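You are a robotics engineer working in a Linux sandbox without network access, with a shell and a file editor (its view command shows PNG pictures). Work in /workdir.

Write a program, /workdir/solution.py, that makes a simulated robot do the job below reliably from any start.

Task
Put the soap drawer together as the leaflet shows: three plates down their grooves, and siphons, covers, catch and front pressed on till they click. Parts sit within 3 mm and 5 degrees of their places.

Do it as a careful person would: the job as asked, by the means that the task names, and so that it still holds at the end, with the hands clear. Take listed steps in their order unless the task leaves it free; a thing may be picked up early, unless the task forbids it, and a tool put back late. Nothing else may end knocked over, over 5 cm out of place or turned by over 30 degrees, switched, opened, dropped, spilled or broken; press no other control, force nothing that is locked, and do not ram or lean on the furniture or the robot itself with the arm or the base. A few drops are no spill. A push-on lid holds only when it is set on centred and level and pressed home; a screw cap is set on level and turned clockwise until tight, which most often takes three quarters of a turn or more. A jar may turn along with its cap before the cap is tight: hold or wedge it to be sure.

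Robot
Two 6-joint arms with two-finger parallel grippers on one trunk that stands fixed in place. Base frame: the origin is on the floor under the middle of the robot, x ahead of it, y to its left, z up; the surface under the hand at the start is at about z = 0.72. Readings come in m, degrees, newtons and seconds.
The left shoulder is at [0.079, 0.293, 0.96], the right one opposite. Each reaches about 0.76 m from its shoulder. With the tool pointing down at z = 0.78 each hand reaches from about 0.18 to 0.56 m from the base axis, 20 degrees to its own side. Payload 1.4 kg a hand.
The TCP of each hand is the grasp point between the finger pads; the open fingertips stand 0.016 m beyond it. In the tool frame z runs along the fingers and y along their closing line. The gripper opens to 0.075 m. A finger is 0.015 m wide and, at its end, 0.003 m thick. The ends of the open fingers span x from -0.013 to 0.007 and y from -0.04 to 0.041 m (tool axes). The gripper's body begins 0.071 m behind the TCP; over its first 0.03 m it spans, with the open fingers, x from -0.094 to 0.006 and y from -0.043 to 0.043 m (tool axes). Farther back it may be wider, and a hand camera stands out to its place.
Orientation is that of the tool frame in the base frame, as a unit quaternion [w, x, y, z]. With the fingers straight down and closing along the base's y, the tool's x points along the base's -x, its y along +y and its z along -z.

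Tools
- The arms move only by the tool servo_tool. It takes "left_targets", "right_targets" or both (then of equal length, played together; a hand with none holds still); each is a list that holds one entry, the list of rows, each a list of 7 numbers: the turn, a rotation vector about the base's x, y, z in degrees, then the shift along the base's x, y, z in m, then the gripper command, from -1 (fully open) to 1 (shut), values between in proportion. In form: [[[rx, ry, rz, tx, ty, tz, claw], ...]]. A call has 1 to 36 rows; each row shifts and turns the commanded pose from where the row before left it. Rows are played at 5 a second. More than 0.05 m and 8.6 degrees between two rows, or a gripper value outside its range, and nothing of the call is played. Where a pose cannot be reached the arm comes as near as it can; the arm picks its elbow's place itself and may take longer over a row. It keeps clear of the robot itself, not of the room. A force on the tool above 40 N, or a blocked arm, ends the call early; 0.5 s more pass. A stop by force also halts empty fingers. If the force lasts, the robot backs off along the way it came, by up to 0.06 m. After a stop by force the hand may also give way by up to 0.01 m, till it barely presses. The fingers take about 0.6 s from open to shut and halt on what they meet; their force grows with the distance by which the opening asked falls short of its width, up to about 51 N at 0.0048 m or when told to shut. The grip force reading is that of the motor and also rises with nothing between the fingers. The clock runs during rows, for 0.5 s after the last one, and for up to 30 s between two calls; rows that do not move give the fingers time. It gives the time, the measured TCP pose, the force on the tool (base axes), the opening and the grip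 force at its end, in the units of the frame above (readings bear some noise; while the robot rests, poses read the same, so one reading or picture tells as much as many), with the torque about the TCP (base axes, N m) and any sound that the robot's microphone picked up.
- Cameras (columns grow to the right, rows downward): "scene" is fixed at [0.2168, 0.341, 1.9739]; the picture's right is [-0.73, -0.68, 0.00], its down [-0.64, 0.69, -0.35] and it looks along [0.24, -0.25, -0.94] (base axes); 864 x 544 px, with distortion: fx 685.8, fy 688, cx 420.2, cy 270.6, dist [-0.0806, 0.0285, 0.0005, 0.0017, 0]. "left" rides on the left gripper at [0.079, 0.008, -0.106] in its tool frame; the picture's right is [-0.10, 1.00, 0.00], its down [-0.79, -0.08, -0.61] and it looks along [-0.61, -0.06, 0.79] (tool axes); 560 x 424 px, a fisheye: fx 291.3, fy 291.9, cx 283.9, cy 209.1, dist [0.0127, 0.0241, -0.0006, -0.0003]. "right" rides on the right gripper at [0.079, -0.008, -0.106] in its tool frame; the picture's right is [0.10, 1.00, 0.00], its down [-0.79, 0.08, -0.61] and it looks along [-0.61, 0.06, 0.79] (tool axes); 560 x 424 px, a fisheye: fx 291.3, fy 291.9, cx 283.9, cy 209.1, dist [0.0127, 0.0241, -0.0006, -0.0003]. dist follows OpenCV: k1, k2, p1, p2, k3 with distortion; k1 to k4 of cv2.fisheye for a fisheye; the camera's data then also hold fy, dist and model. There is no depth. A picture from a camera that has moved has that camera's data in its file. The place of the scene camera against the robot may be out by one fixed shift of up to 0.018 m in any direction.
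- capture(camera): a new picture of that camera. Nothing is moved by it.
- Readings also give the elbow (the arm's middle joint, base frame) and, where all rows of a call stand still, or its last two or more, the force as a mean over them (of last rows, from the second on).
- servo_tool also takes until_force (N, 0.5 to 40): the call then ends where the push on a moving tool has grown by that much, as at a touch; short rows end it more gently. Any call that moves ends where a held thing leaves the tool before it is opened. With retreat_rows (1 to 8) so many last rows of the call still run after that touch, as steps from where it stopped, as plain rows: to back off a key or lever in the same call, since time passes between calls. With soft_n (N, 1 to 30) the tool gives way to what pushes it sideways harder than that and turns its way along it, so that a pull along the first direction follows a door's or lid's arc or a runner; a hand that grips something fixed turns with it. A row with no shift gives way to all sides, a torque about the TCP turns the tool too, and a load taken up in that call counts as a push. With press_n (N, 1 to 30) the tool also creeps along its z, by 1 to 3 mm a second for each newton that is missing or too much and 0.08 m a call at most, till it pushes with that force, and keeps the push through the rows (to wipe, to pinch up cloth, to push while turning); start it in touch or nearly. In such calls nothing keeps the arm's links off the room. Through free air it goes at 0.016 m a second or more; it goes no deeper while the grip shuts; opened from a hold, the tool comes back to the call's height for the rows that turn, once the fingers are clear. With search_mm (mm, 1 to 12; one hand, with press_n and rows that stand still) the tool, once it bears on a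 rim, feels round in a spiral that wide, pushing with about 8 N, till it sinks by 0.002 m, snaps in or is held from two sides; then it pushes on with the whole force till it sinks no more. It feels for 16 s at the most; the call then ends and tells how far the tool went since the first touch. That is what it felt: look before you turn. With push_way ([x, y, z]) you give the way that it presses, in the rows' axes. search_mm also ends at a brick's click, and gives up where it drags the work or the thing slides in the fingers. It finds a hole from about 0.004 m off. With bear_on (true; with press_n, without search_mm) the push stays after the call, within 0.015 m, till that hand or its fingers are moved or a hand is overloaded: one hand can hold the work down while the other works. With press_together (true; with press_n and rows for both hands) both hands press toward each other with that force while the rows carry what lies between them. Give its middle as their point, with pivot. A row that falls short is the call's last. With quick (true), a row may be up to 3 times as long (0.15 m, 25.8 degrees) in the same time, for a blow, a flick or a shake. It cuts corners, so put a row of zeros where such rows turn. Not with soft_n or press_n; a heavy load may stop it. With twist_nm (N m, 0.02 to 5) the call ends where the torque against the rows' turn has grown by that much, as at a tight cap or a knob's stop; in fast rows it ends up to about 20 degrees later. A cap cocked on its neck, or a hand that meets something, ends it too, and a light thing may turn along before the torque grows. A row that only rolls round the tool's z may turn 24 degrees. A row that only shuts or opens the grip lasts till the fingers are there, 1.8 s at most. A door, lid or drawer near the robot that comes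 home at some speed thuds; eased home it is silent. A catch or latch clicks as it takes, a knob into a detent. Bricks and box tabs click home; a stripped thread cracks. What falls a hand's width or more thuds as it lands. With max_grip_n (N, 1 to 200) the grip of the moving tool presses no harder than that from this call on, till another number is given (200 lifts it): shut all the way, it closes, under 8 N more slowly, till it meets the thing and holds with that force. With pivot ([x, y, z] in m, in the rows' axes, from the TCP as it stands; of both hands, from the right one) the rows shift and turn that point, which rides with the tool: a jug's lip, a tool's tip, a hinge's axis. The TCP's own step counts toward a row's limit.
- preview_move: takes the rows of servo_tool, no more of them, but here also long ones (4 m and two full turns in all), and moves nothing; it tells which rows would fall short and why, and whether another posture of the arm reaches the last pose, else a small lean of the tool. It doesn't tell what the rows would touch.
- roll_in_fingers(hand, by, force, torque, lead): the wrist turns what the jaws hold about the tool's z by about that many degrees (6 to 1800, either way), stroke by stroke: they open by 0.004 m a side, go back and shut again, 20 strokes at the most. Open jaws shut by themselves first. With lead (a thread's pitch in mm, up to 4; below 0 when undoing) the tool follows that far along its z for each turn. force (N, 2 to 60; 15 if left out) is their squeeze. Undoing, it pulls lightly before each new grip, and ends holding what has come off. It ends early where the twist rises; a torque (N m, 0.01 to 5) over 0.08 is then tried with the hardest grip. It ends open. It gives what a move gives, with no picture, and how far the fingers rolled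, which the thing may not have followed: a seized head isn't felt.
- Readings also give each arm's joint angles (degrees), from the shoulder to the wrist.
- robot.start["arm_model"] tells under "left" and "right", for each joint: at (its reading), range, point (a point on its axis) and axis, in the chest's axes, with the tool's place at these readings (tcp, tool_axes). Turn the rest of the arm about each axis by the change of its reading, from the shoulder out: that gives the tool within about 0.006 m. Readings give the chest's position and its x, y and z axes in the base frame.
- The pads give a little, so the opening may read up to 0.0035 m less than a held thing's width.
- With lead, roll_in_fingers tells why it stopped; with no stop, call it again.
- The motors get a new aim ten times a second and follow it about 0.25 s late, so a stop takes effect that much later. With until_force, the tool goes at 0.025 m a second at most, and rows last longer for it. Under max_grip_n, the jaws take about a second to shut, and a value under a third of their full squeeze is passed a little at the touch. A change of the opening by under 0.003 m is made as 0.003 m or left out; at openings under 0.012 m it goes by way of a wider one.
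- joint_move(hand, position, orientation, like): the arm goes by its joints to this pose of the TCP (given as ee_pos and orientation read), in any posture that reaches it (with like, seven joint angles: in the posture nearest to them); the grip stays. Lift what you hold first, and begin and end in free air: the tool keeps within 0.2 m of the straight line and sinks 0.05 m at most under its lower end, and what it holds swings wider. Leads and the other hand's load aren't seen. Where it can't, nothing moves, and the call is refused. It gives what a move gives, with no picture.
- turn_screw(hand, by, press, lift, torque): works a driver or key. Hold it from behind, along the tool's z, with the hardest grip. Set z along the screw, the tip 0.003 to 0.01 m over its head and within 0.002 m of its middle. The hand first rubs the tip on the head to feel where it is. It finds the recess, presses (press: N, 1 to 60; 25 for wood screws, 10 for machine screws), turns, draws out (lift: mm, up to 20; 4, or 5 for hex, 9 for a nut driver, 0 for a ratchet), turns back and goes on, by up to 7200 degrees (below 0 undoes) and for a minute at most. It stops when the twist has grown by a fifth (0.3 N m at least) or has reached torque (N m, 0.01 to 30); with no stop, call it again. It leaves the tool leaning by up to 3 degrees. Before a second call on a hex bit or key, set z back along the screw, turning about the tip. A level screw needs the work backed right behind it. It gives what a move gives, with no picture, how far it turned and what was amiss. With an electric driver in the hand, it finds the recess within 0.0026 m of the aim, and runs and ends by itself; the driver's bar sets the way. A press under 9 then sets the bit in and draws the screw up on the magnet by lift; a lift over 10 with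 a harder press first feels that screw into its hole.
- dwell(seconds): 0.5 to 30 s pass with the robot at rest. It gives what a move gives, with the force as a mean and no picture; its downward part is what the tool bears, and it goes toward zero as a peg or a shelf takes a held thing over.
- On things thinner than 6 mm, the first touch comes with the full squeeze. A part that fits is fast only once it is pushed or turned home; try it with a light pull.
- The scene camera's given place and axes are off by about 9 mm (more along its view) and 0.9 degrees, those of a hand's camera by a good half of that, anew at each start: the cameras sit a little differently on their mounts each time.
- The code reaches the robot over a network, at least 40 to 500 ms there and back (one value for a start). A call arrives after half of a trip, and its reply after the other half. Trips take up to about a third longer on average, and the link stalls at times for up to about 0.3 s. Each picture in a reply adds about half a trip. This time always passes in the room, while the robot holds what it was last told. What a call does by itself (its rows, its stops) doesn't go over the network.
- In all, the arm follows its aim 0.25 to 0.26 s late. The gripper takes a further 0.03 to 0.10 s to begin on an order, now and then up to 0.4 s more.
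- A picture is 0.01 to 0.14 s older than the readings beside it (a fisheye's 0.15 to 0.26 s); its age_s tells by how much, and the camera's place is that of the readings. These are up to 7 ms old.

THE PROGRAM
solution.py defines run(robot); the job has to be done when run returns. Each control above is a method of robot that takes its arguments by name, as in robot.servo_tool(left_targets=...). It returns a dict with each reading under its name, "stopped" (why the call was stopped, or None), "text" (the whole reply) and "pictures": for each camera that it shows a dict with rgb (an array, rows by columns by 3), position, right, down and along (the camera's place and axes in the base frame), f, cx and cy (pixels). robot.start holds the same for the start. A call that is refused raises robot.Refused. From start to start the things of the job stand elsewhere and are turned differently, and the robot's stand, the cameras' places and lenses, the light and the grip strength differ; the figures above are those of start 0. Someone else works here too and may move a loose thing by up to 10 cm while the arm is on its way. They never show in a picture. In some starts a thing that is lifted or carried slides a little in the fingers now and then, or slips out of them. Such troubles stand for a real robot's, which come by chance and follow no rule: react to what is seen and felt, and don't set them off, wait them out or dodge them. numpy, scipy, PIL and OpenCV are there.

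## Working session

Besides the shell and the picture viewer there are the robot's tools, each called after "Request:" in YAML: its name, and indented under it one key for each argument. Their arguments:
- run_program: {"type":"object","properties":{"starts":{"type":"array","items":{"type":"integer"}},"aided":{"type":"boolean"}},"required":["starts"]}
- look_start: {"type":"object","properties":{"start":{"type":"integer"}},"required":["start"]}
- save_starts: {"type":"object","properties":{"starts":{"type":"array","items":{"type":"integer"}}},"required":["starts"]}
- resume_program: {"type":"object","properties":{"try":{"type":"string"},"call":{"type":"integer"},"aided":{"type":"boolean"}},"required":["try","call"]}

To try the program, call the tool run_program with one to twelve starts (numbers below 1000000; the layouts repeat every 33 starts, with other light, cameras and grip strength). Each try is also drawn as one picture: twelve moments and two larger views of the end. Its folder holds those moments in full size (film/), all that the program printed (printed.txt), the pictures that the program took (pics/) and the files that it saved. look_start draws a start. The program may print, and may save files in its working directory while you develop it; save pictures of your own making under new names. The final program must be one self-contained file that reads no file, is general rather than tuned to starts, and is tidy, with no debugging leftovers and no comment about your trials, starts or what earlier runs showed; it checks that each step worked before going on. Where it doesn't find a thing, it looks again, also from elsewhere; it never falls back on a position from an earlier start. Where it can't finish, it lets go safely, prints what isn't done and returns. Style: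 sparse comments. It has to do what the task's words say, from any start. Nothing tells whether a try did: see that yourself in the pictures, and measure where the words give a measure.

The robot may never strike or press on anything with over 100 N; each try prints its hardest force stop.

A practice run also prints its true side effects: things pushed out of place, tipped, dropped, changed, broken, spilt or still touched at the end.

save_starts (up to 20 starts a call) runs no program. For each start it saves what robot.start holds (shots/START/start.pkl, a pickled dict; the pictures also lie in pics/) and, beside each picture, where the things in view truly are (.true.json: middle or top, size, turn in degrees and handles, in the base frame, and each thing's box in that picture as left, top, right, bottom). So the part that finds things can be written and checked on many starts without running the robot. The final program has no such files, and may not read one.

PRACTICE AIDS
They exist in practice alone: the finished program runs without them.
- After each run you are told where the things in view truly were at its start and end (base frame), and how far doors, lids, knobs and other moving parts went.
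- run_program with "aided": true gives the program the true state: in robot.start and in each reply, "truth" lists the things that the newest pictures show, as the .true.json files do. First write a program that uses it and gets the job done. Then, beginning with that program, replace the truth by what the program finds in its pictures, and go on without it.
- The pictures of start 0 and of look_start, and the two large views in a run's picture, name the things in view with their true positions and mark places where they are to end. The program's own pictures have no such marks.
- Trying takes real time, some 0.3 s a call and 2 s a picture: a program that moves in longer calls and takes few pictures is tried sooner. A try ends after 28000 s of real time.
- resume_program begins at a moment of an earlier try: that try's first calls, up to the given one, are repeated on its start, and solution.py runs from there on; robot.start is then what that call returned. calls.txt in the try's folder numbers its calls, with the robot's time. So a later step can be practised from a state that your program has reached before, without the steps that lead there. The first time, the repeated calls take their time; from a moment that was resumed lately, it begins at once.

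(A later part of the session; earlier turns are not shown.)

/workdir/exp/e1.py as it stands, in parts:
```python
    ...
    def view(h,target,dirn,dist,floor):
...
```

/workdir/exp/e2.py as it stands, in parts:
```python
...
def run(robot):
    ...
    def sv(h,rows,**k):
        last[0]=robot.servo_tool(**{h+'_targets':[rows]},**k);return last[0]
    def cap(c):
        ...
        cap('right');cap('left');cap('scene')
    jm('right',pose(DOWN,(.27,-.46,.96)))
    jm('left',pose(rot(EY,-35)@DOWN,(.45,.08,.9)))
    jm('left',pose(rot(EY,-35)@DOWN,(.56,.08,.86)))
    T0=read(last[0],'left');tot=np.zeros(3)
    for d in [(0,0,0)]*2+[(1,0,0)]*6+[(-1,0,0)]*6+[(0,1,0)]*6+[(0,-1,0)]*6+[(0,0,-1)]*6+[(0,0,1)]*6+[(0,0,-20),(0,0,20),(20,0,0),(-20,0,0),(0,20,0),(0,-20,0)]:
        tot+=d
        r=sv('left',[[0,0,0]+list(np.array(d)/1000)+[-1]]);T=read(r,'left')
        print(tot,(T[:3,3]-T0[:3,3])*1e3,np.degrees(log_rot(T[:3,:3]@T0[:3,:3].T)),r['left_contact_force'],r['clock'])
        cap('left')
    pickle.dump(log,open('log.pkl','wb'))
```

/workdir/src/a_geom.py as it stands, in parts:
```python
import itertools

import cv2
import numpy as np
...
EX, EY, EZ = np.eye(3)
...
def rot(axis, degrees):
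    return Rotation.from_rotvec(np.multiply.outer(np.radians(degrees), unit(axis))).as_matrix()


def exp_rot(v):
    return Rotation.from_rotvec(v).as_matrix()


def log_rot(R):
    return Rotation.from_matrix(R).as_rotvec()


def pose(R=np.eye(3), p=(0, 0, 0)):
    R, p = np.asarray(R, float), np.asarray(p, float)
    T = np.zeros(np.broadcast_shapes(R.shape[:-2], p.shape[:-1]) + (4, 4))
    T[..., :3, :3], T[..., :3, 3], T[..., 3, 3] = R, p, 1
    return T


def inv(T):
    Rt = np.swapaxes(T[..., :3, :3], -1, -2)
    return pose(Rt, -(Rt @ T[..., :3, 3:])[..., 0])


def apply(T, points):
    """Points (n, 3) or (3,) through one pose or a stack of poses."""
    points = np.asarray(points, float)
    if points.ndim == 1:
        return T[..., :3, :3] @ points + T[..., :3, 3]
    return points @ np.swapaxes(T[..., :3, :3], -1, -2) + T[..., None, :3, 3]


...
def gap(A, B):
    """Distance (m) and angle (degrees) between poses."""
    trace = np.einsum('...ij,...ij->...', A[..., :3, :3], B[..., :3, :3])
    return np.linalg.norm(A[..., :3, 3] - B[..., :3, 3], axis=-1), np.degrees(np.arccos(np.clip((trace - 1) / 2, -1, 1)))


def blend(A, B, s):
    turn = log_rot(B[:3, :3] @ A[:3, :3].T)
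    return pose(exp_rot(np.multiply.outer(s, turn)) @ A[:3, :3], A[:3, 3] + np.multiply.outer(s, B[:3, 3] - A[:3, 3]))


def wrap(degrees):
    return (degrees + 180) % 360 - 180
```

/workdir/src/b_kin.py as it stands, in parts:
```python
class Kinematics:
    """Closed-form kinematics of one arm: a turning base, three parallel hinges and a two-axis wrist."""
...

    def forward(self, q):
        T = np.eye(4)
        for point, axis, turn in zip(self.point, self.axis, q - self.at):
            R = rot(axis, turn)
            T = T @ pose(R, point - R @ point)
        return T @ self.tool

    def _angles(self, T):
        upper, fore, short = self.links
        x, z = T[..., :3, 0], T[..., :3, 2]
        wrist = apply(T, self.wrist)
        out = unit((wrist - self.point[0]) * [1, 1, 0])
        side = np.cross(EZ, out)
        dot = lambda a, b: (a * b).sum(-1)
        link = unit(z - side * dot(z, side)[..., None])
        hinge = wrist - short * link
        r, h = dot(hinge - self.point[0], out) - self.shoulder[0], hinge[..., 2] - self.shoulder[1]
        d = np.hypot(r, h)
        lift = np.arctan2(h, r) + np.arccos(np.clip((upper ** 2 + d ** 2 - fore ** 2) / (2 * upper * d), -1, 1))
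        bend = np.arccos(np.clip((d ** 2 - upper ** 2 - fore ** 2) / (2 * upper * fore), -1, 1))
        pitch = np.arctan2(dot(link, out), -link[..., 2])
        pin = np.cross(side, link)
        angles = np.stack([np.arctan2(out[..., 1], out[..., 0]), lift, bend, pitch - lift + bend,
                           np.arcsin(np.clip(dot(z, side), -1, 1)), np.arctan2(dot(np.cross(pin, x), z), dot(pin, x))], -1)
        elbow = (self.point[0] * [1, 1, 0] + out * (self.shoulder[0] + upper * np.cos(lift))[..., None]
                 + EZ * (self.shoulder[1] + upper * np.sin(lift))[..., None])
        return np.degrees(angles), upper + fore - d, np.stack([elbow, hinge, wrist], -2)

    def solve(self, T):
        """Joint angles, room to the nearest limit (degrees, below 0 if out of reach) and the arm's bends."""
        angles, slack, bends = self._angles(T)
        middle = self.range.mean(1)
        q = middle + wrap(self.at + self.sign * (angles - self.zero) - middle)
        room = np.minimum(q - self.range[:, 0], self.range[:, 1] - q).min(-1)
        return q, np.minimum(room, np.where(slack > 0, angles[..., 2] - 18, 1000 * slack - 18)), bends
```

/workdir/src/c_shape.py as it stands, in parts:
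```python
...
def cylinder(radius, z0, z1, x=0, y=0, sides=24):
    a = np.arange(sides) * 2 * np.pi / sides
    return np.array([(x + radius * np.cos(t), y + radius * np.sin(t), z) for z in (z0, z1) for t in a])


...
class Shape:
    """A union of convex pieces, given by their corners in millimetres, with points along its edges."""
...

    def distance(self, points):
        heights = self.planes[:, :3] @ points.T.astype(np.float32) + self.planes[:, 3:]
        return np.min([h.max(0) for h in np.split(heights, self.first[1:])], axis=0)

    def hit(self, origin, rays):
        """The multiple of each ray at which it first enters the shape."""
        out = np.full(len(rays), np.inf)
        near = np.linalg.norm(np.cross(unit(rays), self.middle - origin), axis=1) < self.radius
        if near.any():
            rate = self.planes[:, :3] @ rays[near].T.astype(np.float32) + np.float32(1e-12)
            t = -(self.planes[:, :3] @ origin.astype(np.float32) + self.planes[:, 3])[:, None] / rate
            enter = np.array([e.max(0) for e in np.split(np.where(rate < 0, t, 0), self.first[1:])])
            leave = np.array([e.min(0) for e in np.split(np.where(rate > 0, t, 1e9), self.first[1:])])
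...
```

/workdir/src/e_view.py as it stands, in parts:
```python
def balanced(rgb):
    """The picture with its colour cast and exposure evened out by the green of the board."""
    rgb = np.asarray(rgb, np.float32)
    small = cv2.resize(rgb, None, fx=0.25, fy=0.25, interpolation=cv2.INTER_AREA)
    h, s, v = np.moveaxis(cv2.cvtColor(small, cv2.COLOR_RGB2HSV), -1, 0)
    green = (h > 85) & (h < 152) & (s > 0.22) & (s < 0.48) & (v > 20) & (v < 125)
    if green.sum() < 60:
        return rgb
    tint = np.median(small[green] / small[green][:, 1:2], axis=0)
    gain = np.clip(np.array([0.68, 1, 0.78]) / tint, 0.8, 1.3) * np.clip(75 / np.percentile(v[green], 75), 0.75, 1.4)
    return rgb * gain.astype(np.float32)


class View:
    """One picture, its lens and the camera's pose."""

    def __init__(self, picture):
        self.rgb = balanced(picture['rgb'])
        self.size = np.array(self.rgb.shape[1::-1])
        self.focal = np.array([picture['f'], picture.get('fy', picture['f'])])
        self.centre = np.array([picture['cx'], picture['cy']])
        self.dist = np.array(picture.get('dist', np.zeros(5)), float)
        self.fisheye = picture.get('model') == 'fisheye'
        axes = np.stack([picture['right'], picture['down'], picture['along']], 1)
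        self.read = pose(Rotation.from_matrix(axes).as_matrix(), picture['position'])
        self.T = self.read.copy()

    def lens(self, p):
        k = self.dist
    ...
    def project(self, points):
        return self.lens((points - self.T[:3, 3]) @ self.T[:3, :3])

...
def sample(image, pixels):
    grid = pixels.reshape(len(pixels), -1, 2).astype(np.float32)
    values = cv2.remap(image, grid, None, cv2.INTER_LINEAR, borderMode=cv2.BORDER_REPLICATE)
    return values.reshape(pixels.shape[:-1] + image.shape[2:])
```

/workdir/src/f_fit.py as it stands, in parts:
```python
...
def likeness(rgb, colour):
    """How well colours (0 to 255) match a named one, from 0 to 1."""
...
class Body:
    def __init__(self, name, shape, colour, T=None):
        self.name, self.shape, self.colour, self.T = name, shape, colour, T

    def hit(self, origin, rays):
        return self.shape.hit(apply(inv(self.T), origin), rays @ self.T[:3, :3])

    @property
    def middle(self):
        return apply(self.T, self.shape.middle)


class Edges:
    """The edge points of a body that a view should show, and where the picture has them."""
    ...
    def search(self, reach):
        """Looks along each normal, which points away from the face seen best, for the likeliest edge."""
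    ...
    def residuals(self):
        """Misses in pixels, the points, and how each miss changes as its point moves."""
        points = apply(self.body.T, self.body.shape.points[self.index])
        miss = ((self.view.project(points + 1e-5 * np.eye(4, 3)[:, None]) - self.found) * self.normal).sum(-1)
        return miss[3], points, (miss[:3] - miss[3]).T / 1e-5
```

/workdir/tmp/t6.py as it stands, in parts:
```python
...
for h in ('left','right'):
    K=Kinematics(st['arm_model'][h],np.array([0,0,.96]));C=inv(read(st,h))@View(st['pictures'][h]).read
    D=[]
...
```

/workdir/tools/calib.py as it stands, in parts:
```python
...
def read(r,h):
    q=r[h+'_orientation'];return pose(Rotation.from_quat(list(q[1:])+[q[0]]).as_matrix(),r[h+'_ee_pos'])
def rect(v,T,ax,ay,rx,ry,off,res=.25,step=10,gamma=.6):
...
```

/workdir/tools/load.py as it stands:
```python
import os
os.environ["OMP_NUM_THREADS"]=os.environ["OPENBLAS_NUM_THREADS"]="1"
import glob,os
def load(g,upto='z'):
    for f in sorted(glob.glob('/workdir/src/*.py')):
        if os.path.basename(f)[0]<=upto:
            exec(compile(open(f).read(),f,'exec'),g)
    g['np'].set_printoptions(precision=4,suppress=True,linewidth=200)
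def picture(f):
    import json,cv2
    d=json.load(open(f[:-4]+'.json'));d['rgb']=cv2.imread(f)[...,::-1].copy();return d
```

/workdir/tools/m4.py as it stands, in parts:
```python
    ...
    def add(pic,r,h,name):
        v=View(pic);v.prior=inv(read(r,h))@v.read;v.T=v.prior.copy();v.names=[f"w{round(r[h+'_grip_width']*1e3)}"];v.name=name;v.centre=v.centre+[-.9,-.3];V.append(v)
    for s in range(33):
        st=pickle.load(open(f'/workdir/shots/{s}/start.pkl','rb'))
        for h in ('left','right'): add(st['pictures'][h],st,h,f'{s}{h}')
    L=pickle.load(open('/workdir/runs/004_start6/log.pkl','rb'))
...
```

View /workdir/tmp/a.png

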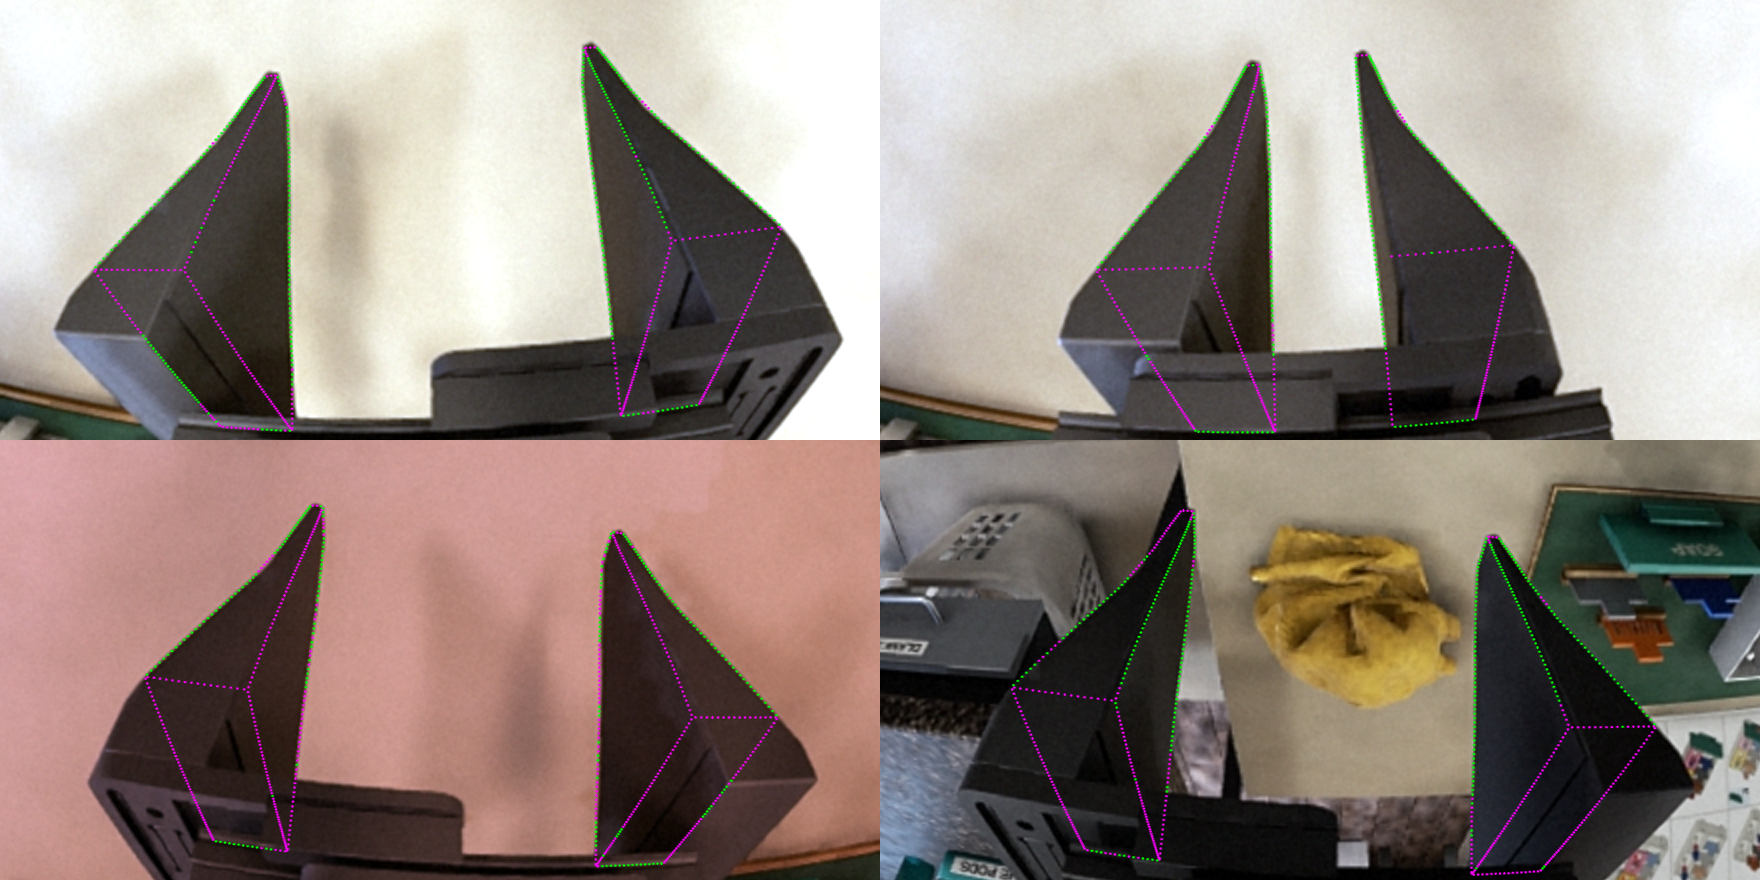

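```bash
cd /workdir && python3 - <<'EOF'
s=open('src/e_view.py').read()
a=s.index('def balanced');b=s.index('class View')
s='''def white_balance(picture):
    """Gains that take out a camera's colour cast, judged by the green of the board."""
    small = cv2.resize(np.asarray(picture['rgb'], np.float32), None, fx=0.25, fy=0.25, interpolation=cv2.INTER_AREA)
    h, s, v = np.moveaxis(cv2.cvtColor(small, cv2.COLOR_RGB2HSV), -1, 0)
    green = small[(h > 75) & (h < 150) & (s > 0.2) & (s < 0.5) & (v > 20) & (v < 140)]
    if len(green) < 150:
        return np.ones(3)
    return np.clip(np.array([0.68, 1, 0.78]) / np.median(green / green[:, 1:2], axis=0), 0.75, 1.35)


'''+s[b:]
s=s.replace("def __init__(self, picture):","def __init__(self, picture, gain=1):").replace("balanced(picture['rgb'])","np.float32(gain) * np.asarray(picture['rgb'], np.float32)")
s=s.replace("        self.T = self.read.copy()\n","        self.T = self.read.copy()\n        self.hands = []\n")
open('src/e_view.py','w').write(s)

s=open('src/f_fit.py').read()
s=s.replace('''    @property
    def middle''','''    def distance(self, points):
        """Distance of points from the body; from afar, that from its bounding box."""
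        local = apply(inv(self.T), points)
        d = np.linalg.norm(np.maximum(np.maximum(self.shape.low - local, local - self.shape.high), 0), axis=1)
        near = d < 0.02
        if near.any():
            exact = self.shape.distance(local[near])
            d[near] = np.where(d[near] > 0, np.maximum(d[near], exact), exact)
        return d

    @property
    def middle''')
s+='''

def nudged(T, twist):
    return pose(exp_rot(twist[:3]) @ T[:3, :3], T[:3, 3] + twist[3:])


def twist_between(A, B):
    return np.r_[log_rot(B[:3, :3] @ A[:3, :3].T), B[:3, 3] - A[:3, 3]]


def doubt(degrees, millimetres):
    """A covariance of a twist from its spreads."""
    return np.diag(np.r_[np.radians(degrees) * np.ones(3), np.ones(3) * millimetres / 1000] ** 2)


Fit = namedtuple('Fit', 'T cov share count')


def fit(free, cov, views, bodies, others, reaches):
    """Moves one view or body, believed at its pose with this covariance, till the bodies' edges lie on the pictures'."""
    start, stiffness = free.T, np.linalg.inv(cov)
    sign = -1 if isinstance(free, View) else 1
    for reach in reaches:
        groups = [Edges(v, b, others + v.hands) for v in views for b in bodies]
        groups = [e.search(reach) for e in groups if len(e.index)]
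        for _ in range(4):
            H, g = stiffness.copy(), stiffness @ twist_between(start, free.T)
            for e in groups:
                miss, points, slope = e.residuals()
                J = sign * np.c_[np.cross(points - free.T[:3, 3], slope), slope]
                w = e.weight * np.where(e.outline | (reach < 6), 1, 0.1) / (1 + (2 * miss / reach) ** 2) ** 2
                w *= min(1, 100 / len(w)) / (0.3 + 0.04 * reach) ** 2
                H += J.T @ (J * w[:, None])
                g += J.T @ (w * miss)
            free.T = nudged(free.T, -np.linalg.solve(H, g))
    met = [((np.abs(e.residuals()[0]) < 1) & (e.weight > 0.15))[e.outline | (e.lit != 0)] for e in groups]
    met = np.concatenate(met + [[False]])
    return Fit(free.T, np.linalg.inv(H), met.mean(), met.sum())


def best_turn(view, bodies):
    """Turns a view by up to some degrees so that the bodies' outlines best enclose their colours."""
    grid = itertools.product(np.arange(-9, 9.1), np.arange(-9, 9.1), np.arange(-6, 6.1, 2))
    turns = exp_rot(np.radians(list(grid)))
    score = -1e-3 * np.linalg.norm(turns - np.eye(3), axis=(1, 2))
    for body in bodies:
        e = Edges(view, body, bodies + view.hands, 150)
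        if len(e.index) and e.outline.any():
            pixels, normal = view.project(apply(body.T, body.shape.points[e.index[e.outline]])), e.normal[e.outline]
            like = cv2.GaussianBlur(likeness(view.rgb, body.colour), (0, 0), 2)
            for side in (-1, 1):
                rays = view.rays(pixels + 3 * side * normal) @ view.T[:3, :3]
                score -= side * sample(like, view.lens(rays @ turns)).sum(1)
    view.T = view.T @ pose(turns[score.argmax()])
'''
open('src/f_fit.py','w').write(s)
s=open('src/a_geom.py').read()
s=s.replace("import itertools\n","import itertools\nfrom collections import namedtuple\n")
open('src/a_geom.py','w').write(s)

s=open('src/b_kin.py').read()
a=s.index('    def forward');b=s.index('    def _angles')
s=s[:a]+'''    def forward(self, q):
        T = np.eye(4)
        for point, axis, turn in zip(self.point, self.axis, np.moveaxis(q - self.at, -1, 0)):
            R = rot(axis, turn)
            T = T @ pose(R, point - R @ point)
        return T @ self.tool

'''+s[b:]
a=s.index('    def solve')
s=s[:a]+'''    def solve(self, T, offset=np.zeros(6)):
        """Joint angles, room to the nearest limit (degrees, below 0 if out of reach) and the arm's bends."""
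        angles, slack, bends = self._angles(T)
        middle = self.range.mean(1)
        q = middle + wrap(self.at + self.sign * (angles - self.zero) - middle)
        room = np.minimum(q - offset - self.range[:, 0], self.range[:, 1] - q + offset).min(-1)
        bend = angles[..., 2] - max(0, self.sign[2] * offset[2])
        return q, np.minimum(room, np.where(slack > 0, bend, 1000 * slack) - 10), bends
'''
open('src/b_kin.py','w').write(s)
EOF
cat > src/g_arm.py <<'EOF'
def finger(side):
    sections = [box(back, 6.8, side * inner, side * outer, z, z) for z, back, inner, outer in (
        (16, -4, 0, 3), (-2, -23, 0, 6), (-16, -40, 1, 10), (-30, -58, 2, 16), (-44, -92, 3, 22), (-62, -94, 3, 25))]
    return Shape([np.vstack(pair) for pair in zip(sections, sections[1:])], 3)


def thinned(points):
    """Fewer points, the sparser the farther they are from the fingertips."""
    kept = []
    for p in points[np.argsort(-points[:, 2], kind='stable')]:
        if not kept or np.linalg.norm(np.array(kept) - p, axis=1).min() > min(0.002 + 0.2 * (0.016 - p[2]), 0.018):
            kept.append(p)
    return np.array(kept)


FINGERS = finger(1), finger(-1)
PALM = Shape([box(-94, 7, -45, 45, -88, -58), cylinder(31, -200, -85, -44, sides=8), box(-98, -70, -18, 18, -115, -85)], 6)
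CAMERA = Shape([box(-15, 15, -15, 15, -30, -2)], 6)
FINGER_POINTS = thinned(np.vstack([FINGERS[0].corners, FINGERS[0].points]))
PALM_POINTS = thinned(np.vstack([PALM.corners, PALM.points, np.linspace([-0.01, 0, -0.115], [0.08, 0, -0.118], 6)]))
DOWN = np.diag([-1.0, 1, -1])
WIDE = 0.075


class Trouble(Exception):
    """A step didn't work; the job looks again and goes on from what it finds."""


class Arm:
    """One arm. Poses are true ones: a Kalman filter learns from the hand's pictures how they differ from the readings."""

    # Joint offsets (degrees), the twist of the base, sag of the three hinges (degrees a metre), a passing twist of the tool.
    SPREAD = np.r_[1.5, 2, 2.5, 4, 3, 4, [0.008] * 3, [0.015] * 3, [2.5] * 3, [0.007] * 3, [0.0018] * 3]

    def __init__(self, link, name):
        self.link, self.name = link, name
        self.side = 1 if name == 'left' else -1
        self.kin = Kinematics(link.state['arm_model'][name], np.array(link.state['chest position']))
        self.mount = inv(self.read) @ View(link.state['pictures'][name]).read
        self.camera = self.mount
        self.gain = None
        self.error, self.cov = np.zeros(21), np.diag(self.SPREAD ** 2)
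        self.seen_at = self.kin.solve(self.read)[0]
        self.opening = WIDE
        self.load = self.grip = None

    @property
    def read(self):
        w, x, y, z = self.link.state[self.name + '_orientation']
        return pose(Rotation.from_quat([x, y, z, w]).as_matrix(), self.link.state[self.name + '_ee_pos'])

    @property
    def width(self):
        return self.link.state[self.name + '_grip_width']

    @property
    def force(self):
        return np.array(self.link.state[self.name + '_contact_force'])

    @property
    def T(self):
        return self.true(self.read)

    def _fade(self, q):
        return np.r_[np.ones(15), np.full(6, np.exp(-np.linalg.norm(q - self.seen_at) / 60))]

    def _model(self, read, errors):
        q, _, bends = self.kin.solve(read)
        out = np.linalg.norm((np.vstack([self.kin.point[0], bends]) - self.kin.point[0])[:, :2], axis=1)
        offsets = errors[:, :6].copy()
        offsets[:, 1:4] += errors[:, 12:15] * (out[3] - out[:3] - [0.4, 0.25, 0]) * [3, 3, 8]
        T = pose(exp_rot(errors[:, 6:9]), errors[:, 9:12]) @ self.kin.forward(q + offsets) @ inv(self.kin.forward(q)) @ read
        return pose(exp_rot(errors[:, 15:18]) @ T[:, :3, :3], T[:, :3, 3] + errors[:, 18:])

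    def true(self, read):
        return self._model(read, (self.error * self._fade(self.kin.solve(read)[0]))[None])[0]

    def aim(self, T):
        """The reading at which the tool truly is at T."""
        read = T
        for _ in range(4):
            read = read @ inv(self.true(read)) @ T
        return read

    def solve(self, T):
        return self.kin.solve(inv(pose(exp_rot(self.error[6:9]), self.error[9:12])) @ T, self.error[:6])

    def expect(self):
        """The camera's pose and covariance before a picture is matched."""
        q = self.kin.solve(self.read)[0]
        fade = self._fade(q)
        self.error = self.error * fade
        self.cov = self.cov * np.outer(fade, fade) + np.diag(self.SPREAD ** 2 * (1 - fade ** 2))
        self.cov[15:, 15:] += doubt(0.15, 1) + self.link.touching * doubt(1, 3)
        self.seen_at = q
        cameras = self._model(self.read, self.error + np.eye(22, 21) * self.SPREAD * 0.01) @ self.camera
        self.slope = np.array([twist_between(cameras[-1], c) for c in cameras[:-1]]).T / (self.SPREAD * 0.01)
        return cameras[-1], self.slope @ self.cov @ self.slope.T

    def learn(self, camera, cov):
        before = self.slope @ self.cov @ self.slope.T
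        gain = self.cov @ self.slope.T @ np.linalg.inv(before)
        for _ in range(3):
            self.error = self.error + gain @ twist_between(self.T @ self.camera, camera)
        self.cov = self.cov - gain @ (before - cov) @ gain.T

    def bodies(self, T=None, width=None):
        T, width = self.T if T is None else T, self.width if width is None else width
        fingers = [Body('finger', f, 'black', T @ pose(p=EY * s * width / 2)) for f, s in zip(FINGERS, (1, -1))]
        return fingers + [Body('palm', PALM, 'black', T), Body('camera', CAMERA, 'black', T @ self.camera)]

    def points(self, width):
        """Points on the hand in the tool's frame, for one opening or several."""
        one = FINGER_POINTS + np.multiply.outer(width, EY / 2)[..., None, :]
        rest = np.vstack([PALM_POINTS, apply(self.camera, CAMERA.points[::2]), apply(self.camera, CAMERA.corners)])
        return np.concatenate([one, one * [1, -1, 1], np.broadcast_to(rest, one.shape[:-2] + rest.shape)], -2)

    def spine(self, T):
        """Points along the forearm and wrist."""
        bends = self.solve(T)[2]
        s = np.linspace(0, 1, 6)[:, None]
        return np.concatenate([bends[..., :1, :] * (1 - s) + bends[..., 1:2, :] * s, bends[..., 2:, :]], -2)

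    def play(self, reads, **options):
        """Sends the steps between these readings' poses as rows."""
        turns = np.degrees(log_rot(reads[1:, :3, :3] @ np.swapaxes(reads[:-1, :3, :3], 1, 2)))
        rows = np.c_[turns, np.diff(reads[:, :3, 3], axis=0), np.full(len(turns), 1 - 2 * self.opening / WIDE)]
        for first in range(0, len(rows), 36):
            reply = self.link.call('servo_tool', **{self.name + '_targets': [rows[first:first + 36].tolist()]}, **options)
            if reply['stopped']:
                break
        return reply

    def line(self, T, step=0.012, **options):
        start, end = self.read, self.aim(T)
        distance, angle = gap(start, end)
        rows = int(max(distance / step, angle / 4)) + 1
        return self.play(blend(start, end, np.linspace(0, 1, rows + 1)), **options)

    def route(self, waypoints):
        """Readings' poses, a row apart, as the joints turn evenly from waypoint to waypoint."""
        stops = [self.kin.solve(read)[0] for read in [self.read] + [self.aim(T) for T in waypoints]]
        stops = np.clip(stops, *self.kin.range.T)
        q = np.vstack([np.linspace(a, b, 40) for a, b in zip(stops, stops[1:])])
        dense = self.kin.forward(q)
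        distance, angle = gap(dense[1:], dense[:-1])
        effort = np.r_[0, np.cumsum(np.maximum(distance / 0.025, angle / 5) + 1e-6)]
        s = np.linspace(0, 1, int(effort[-1]) + 3)
        return self.kin.forward(np.stack([np.interp(s * s * (3 - 2 * s) * effort[-1], effort, column) for column in q.T], 1))

    def set_opening(self, opening, rows=1):
        for self.opening in np.linspace(self.width, min(opening, WIDE), rows + 1)[1:]:
            self.play(np.array([self.read] * 2))


class Link:
    """The robot, and the readings that it gave last."""

    def __init__(self, robot):
        self.robot, self.state = robot, dict(robot.start)
        self.touching = False
        self.clicks = 0

    def call(self, tool, **arguments):
        try:
            reply = getattr(self.robot, tool)(**arguments)
        except self.robot.Refused as refusal:
            raise Trouble(f'{tool} was refused: {refusal}') from None
        self.state.update(reply)
        self.clicks += 'click' in reply['text']
        return reply

    def picture(self, camera):
        return self.call('capture', camera=camera)['pictures'][camera]
EOF
cat > src/h_kit.py <<'EOF'
TABLE, BOARD_TOP = 0.72, 0.728
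TILTS = np.arange(-180, 180, 7.5)


def rest_turns(shape, spins):
    """The ways a shape can lie on a level surface, as turns."""
    hull = ConvexHull(shape.corners)
    volumes = [ConvexHull(p).volume for p in shape.pieces]
    centre = np.average([(p.min(0) + p.max(0)) / 2 for p in shape.pieces], 0, volumes)
    downs = []
    for *normal, offset in hull.equations:
        foot = centre - np.array(normal) * (centre @ normal + offset)
        if (hull.equations @ np.r_[foot, 1]).max() < 1e-6:
            down = np.array([np.hypot(*normal[:2]), 0, normal[2]]) if spins > 2 else np.array(normal)
            if all(down @ d < 0.99 for d in downs):
                downs.append(down)
    return [Rotation.align_vectors([-EZ], [d])[0].as_matrix() for d in downs]


class Kind:
    """A shape with its grasps. A pinch is an axis to close along, a point (mm), the width there (mm) and a cost."""

    def __init__(self, shape, pinches, travel, press, spins=1, upright=False):
        self.shape, self.travel, self.press = shape, travel / 1000, np.array(press) / 1000
        self.spins = pose(rot(EZ, np.arange(spins) * 360 / spins))
        self.rests = rest_turns(shape, spins) + [np.eye(3)] * upright
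        grasps, widths, costs = [], [], []
        for (axis, point, width, cost), sign, (depth, extra) in itertools.product(pinches, (1, -1), ((5, 0), (8, 0.3), (11.5, 1.2))):
            z = rot(axis, TILTS) @ (EX if axis[2] else -EZ)
            y = np.broadcast_to(sign * axis, z.shape)
            grasps.append(pose(np.stack([np.cross(y, z), y, z], -1), np.array(point) / 1000) @ pose(p=-EZ * depth / 1000))
            widths += [width / 1000] * len(z)
            costs += [cost + extra] * len(z)
        grasps, widths, costs = np.concatenate(grasps), np.array(widths), np.array(costs)
        # Nothing of the part but the pinched faces may touch the hand.
        local = apply(inv(grasps), shape.points[::len(shape.points) // 300 + 1])
        beside = np.abs(local[..., 1]) - widths[:, None] / 2
        blade = np.stack([local[..., 0], np.full_like(beside, 0.003), local[..., 2]], -1)
        in_blade = FINGERS[0].distance(blade.reshape(-1, 3)).reshape(beside.shape) < 0.001
        in_palm = PALM.distance(local.reshape(-1, 3)).reshape(beside.shape) < 0.005
        free = ~((in_blade & (beside > 0.0004)) | in_palm).any(1)
        self.grasps, self.widths, self.costs = grasps[free], widths[free], costs[free]
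        self.openings = np.minimum(self.widths + 0.018, WIDE)


class Part(Body):
    def __init__(self, name, kind, colour, seat, stand=None):
        super().__init__(name, kind.shape, colour)
        self.kind, self.seat = kind, pose(p=np.array(seat) / 1000)
        self.stand = stand
        self.cov = None
        self.home = False


def make_parts():
    """The parts in the leaflet's order, each with its place in the drawer (mm)."""
    plate = Kind(PLATE, [(EY, (0, 0, 56), 28, 0), (EX, (0, 0, 55), 5, 0.2)]
                 + [(EX, (0, y, z), 3.2, 0.5) for y in (-28, 28) for z in (8, 36)], 43, [(0, 0, 64)], upright=True)
    siphon = Kind(SIPHON, [(EY, (0, 0, z), 17, 0) for z in (9, 20, 48)], 35, [(0, 0, 56.5)], spins=24)
    cover = Kind(COVER, [(EY, (-1.5, 0, 20), 26, 0), (EX, (-1.5, 0, 20), 5, 0.2)] + [(EY, (x, 0, 8), 55, 0.5) for x in (-32, 32)]
                 + [(EZ, (x, 0, 7.5), 2.5, 0.8) for x in (-41, 39)], 6.5, [(-1.5, 0, 25)])
    catch = Kind(CATCH, [(EY, (-1, 0, 21), 18.7, 0.2), (EY, (0, 0, 14), 18.7, 0), (EY, (0, 0, 6), 18.7, 0.5),
                         (EX, (0, 0, 16), 14.6, 0.3), (EX, (0, 0, 7), 14.6, 0.3)], 14, [(-5.5, 0, 31)])
    front = Kind(FRONT, [(EX, (0, 0, 61), 10, 0)] + [(EX, (0, y, z), 10, 2) for y in (-67, 67) for z in (20, 55)]
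                 + [(EZ, (0, y, 34), 68, 2.5) for y in (-62, -15, 15, 62)] + [(EY, (10, y, 28), 24, 2) for y in (-42, 42)],
                 43, [(0, 0, 68)])
    return [Part('orange lint comb', plate, 'orange', (GROOVES[2], 27.5, 3)),
            Part('grey divider', plate, 'grey', (GROOVES[1], 27.5, 3)),
            Part('blue liquid gate', plate, 'blue', (GROOVES[0], 27.5, 3)),
            Part('back siphon', siphon, 'blue', (POSTS[1], -37, 3)),
            Part('front siphon', siphon, 'blue', (POSTS[0], -37, 3)),
            Part('yellow cover', cover, 'yellow', (POSTS[1] - 20, -37, 41.7)),
            Part('pink cover', cover, 'pink', (POSTS[0] - 20, -37, 41.7)),
            Part('red catch', catch, 'red', (106, 27, 36)),
            Part('teal front', front, 'teal', (-107.5, 0, 0))]
EOF
cat > tmp/t1.py <<'EOF'
import sys,time; sys.path.insert(0,'/workdir/tools')
from load import *; t=time.time();load(globals());print(time.time()-t)
P=make_parts();print(time.time()-t,len(FINGER_POINTS),len(PALM_POINTS))
for p in P[2:]: print(p.name,len(p.kind.grasps),len(p.shape.points),len(p.shape.planes),[tuple((-R[2]).round(2).tolist()) for R in p.kind.rests],{w:int((p.kind.widths==w).sum()) for w in set(p.kind.widths.tolist())})
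print(len(DRAWER.points),len(DRAWER.planes))
EOF
python3 tmp/t1.py
```

```text
0.6818878650665283
1.1306581497192383 62 93
blue liquid gate 1076 566 68 [(-0.0, -1.0, -0.0), (-1.0, -0.0, -0.02), (-0.0, -0.0, -1.0), (0.0, 1.0, -0.0), (0.0, 0.68, 0.73), (1.0, -0.0, -0.02), (-0.0, -0.68, 0.73), (0.0, -0.0, 1.0), (-0.0, -0.0, -1.0)] {0.028: 142, 0.0032: 696, 0.005: 238}
back siphon 457 1224 124 [(0.99, -0.0, -0.13), (-0.0, -0.0, -1.0), (0.0, -0.0, 1.0)] {0.017: 457}
front siphon 457 1224 124 [(0.99, -0.0, -0.13), (-0.0, -0.0, -1.0), (0.0, -0.0, 1.0)] {0.017: 457}
yellow cover 747 878 82 [(-0.0, -1.0, -0.0), (-1.0, -0.0, -0.0), (-0.35, -0.0, 0.94), (0.33, -0.0, 0.94), (0.0, -0.0, 1.0), (1.0, -0.0, -0.0), (0.0, 1.0, -0.0), (-0.99, -0.0, -0.16), (-0.0, -0.73, 0.68), (0.0, 0.73, 0.68), (-0.0, -0.0, -1.0), (0.99, -0.0, -0.16)] {0.026: 77, 0.0025: 108, 0.055: 486, 0.005: 76}
pink cover 747 878 82 [(-0.0, -1.0, -0.0), (-1.0, -0.0, -0.0), (-0.35, -0.0, 0.94), (0.33, -0.0, 0.94), (0.0, -0.0, 1.0), (1.0, -0.0, -0.0), (0.0, 1.0, -0.0), (-0.99, -0.0, -0.16), (-0.0, -0.73, 0.68), (0.0, 0.73, 0.68), (-0.0, -0.0, -1.0), (0.99, -0.0, -0.16)] {0.026: 77, 0.0025: 108, 0.055: 486, 0.005: 76}
red catch 1440 267 7 [(-0.0, -0.0, -1.0), (-1.0, -0.0, -0.0), (-0.0, -1.0, -0.0), (0.0, 1.0, -0.0), (1.0, -0.0, -0.0), (0.62, -0.0, 0.78)] {0.018699999999999998: 864, 0.0146: 576}
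teal front 1554 2030 178 [(1.0, -0.0, -0.0), (0.0, -0.0, 1.0), (-0.0, -1.0, -0.0), (-0.96, -0.0, 0.27), (-0.0, -0.0, -1.0), (0.0, 1.0, -0.0)] {0.068: 885, 0.01: 669}
2496 266
```

```bash
cd /workdir && ls -la . src tools exp && wc -l src/*
```

```text
.:
total 52
drwxr-xr-x 10 agent agent 4096 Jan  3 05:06 .
drwxr-xr-x 22 root  root  4096 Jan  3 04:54 ..
drwxr-xr-x  2 agent agent 4096 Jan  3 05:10 exp
drwxr-xr-x  2 agent agent 4096 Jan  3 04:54 pics
drwxr-xr-x  4 agent agent 4096 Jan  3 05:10 runs
drwxr-xr-x 35 agent agent 4096 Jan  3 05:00 shots
-rw-r--r--  1 agent agent 6660 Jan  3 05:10 solution.py
drwxr-xr-x  2 agent agent 4096 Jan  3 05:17 src
drwxr-xr-x  3 agent agent 4096 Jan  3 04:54 start0
drwxr-xr-x  2 agent agent 4096 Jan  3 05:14 tmp
drwxr-xr-x  2 agent agent 4096 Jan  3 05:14 tools

exp:
total 16
drwxr-xr-x  2 agent agent 4096 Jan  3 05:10 .
drwxr-xr-x 10 agent agent 4096 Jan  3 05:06 ..
-rw-r--r--  1 agent agent 2763 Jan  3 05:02 e1.py
-rw-r--r--  1 agent agent 1917 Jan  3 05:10 e2.py

src:
total 52
drwxr-xr-x  2 agent agent 4096 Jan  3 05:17 .
drwxr-xr-x 10 agent agent 4096 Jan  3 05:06 ..
-rw-r--r--  1 agent agent 1791 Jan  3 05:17 a_geom.py
-rw-r--r--  1 agent agent 3091 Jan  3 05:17 b_kin.py
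-rw-r--r--  1 agent agent 4034 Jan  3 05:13 c_shape.py
-rw-r--r--  1 agent agent 2151 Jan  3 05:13 d_parts.py
-rw-r--r--  1 agent agent 2914 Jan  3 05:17 e_view.py
-rw-r--r--  1 agent agent 8091 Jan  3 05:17 f_fit.py
-rw-r--r--  1 agent agent 8130 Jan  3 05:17 g_arm.py
-rw-r--r--  1 agent agent 4553 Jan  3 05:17 h_kit.py

tools:
total 44
drwxr-xr-x  2 agent agent 4096 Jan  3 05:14 .
drwxr-xr-x 10 agent agent 4096 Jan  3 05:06 ..
-rw-r--r--  1 agent agent  446 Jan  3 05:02 build.py
-rw-r--r--  1 agent agent 6193 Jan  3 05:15 calib.py
-rw-r--r--  1 agent agent  456 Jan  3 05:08 load.py
-rw-r--r--  1 agent agent 3562 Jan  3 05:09 m1.py
-rw-r--r--  1 agent agent  933 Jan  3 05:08 m2.py
-rw-r--r--  1 agent agent 1111 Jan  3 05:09 m3.py
-rw-r--r--  1 agent agent 2662 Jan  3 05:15 m4.py
-rw-r--r--  1 agent agent  898 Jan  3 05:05 mont.py
   65 src/a_geom.py
   54 src/b_kin.py
   72 src/c_shape.py
   34 src/d_parts.py
   60 src/e_view.py
  151 src/f_fit.py
  174 src/g_arm.py
   75 src/h_kit.py
  685 total
```

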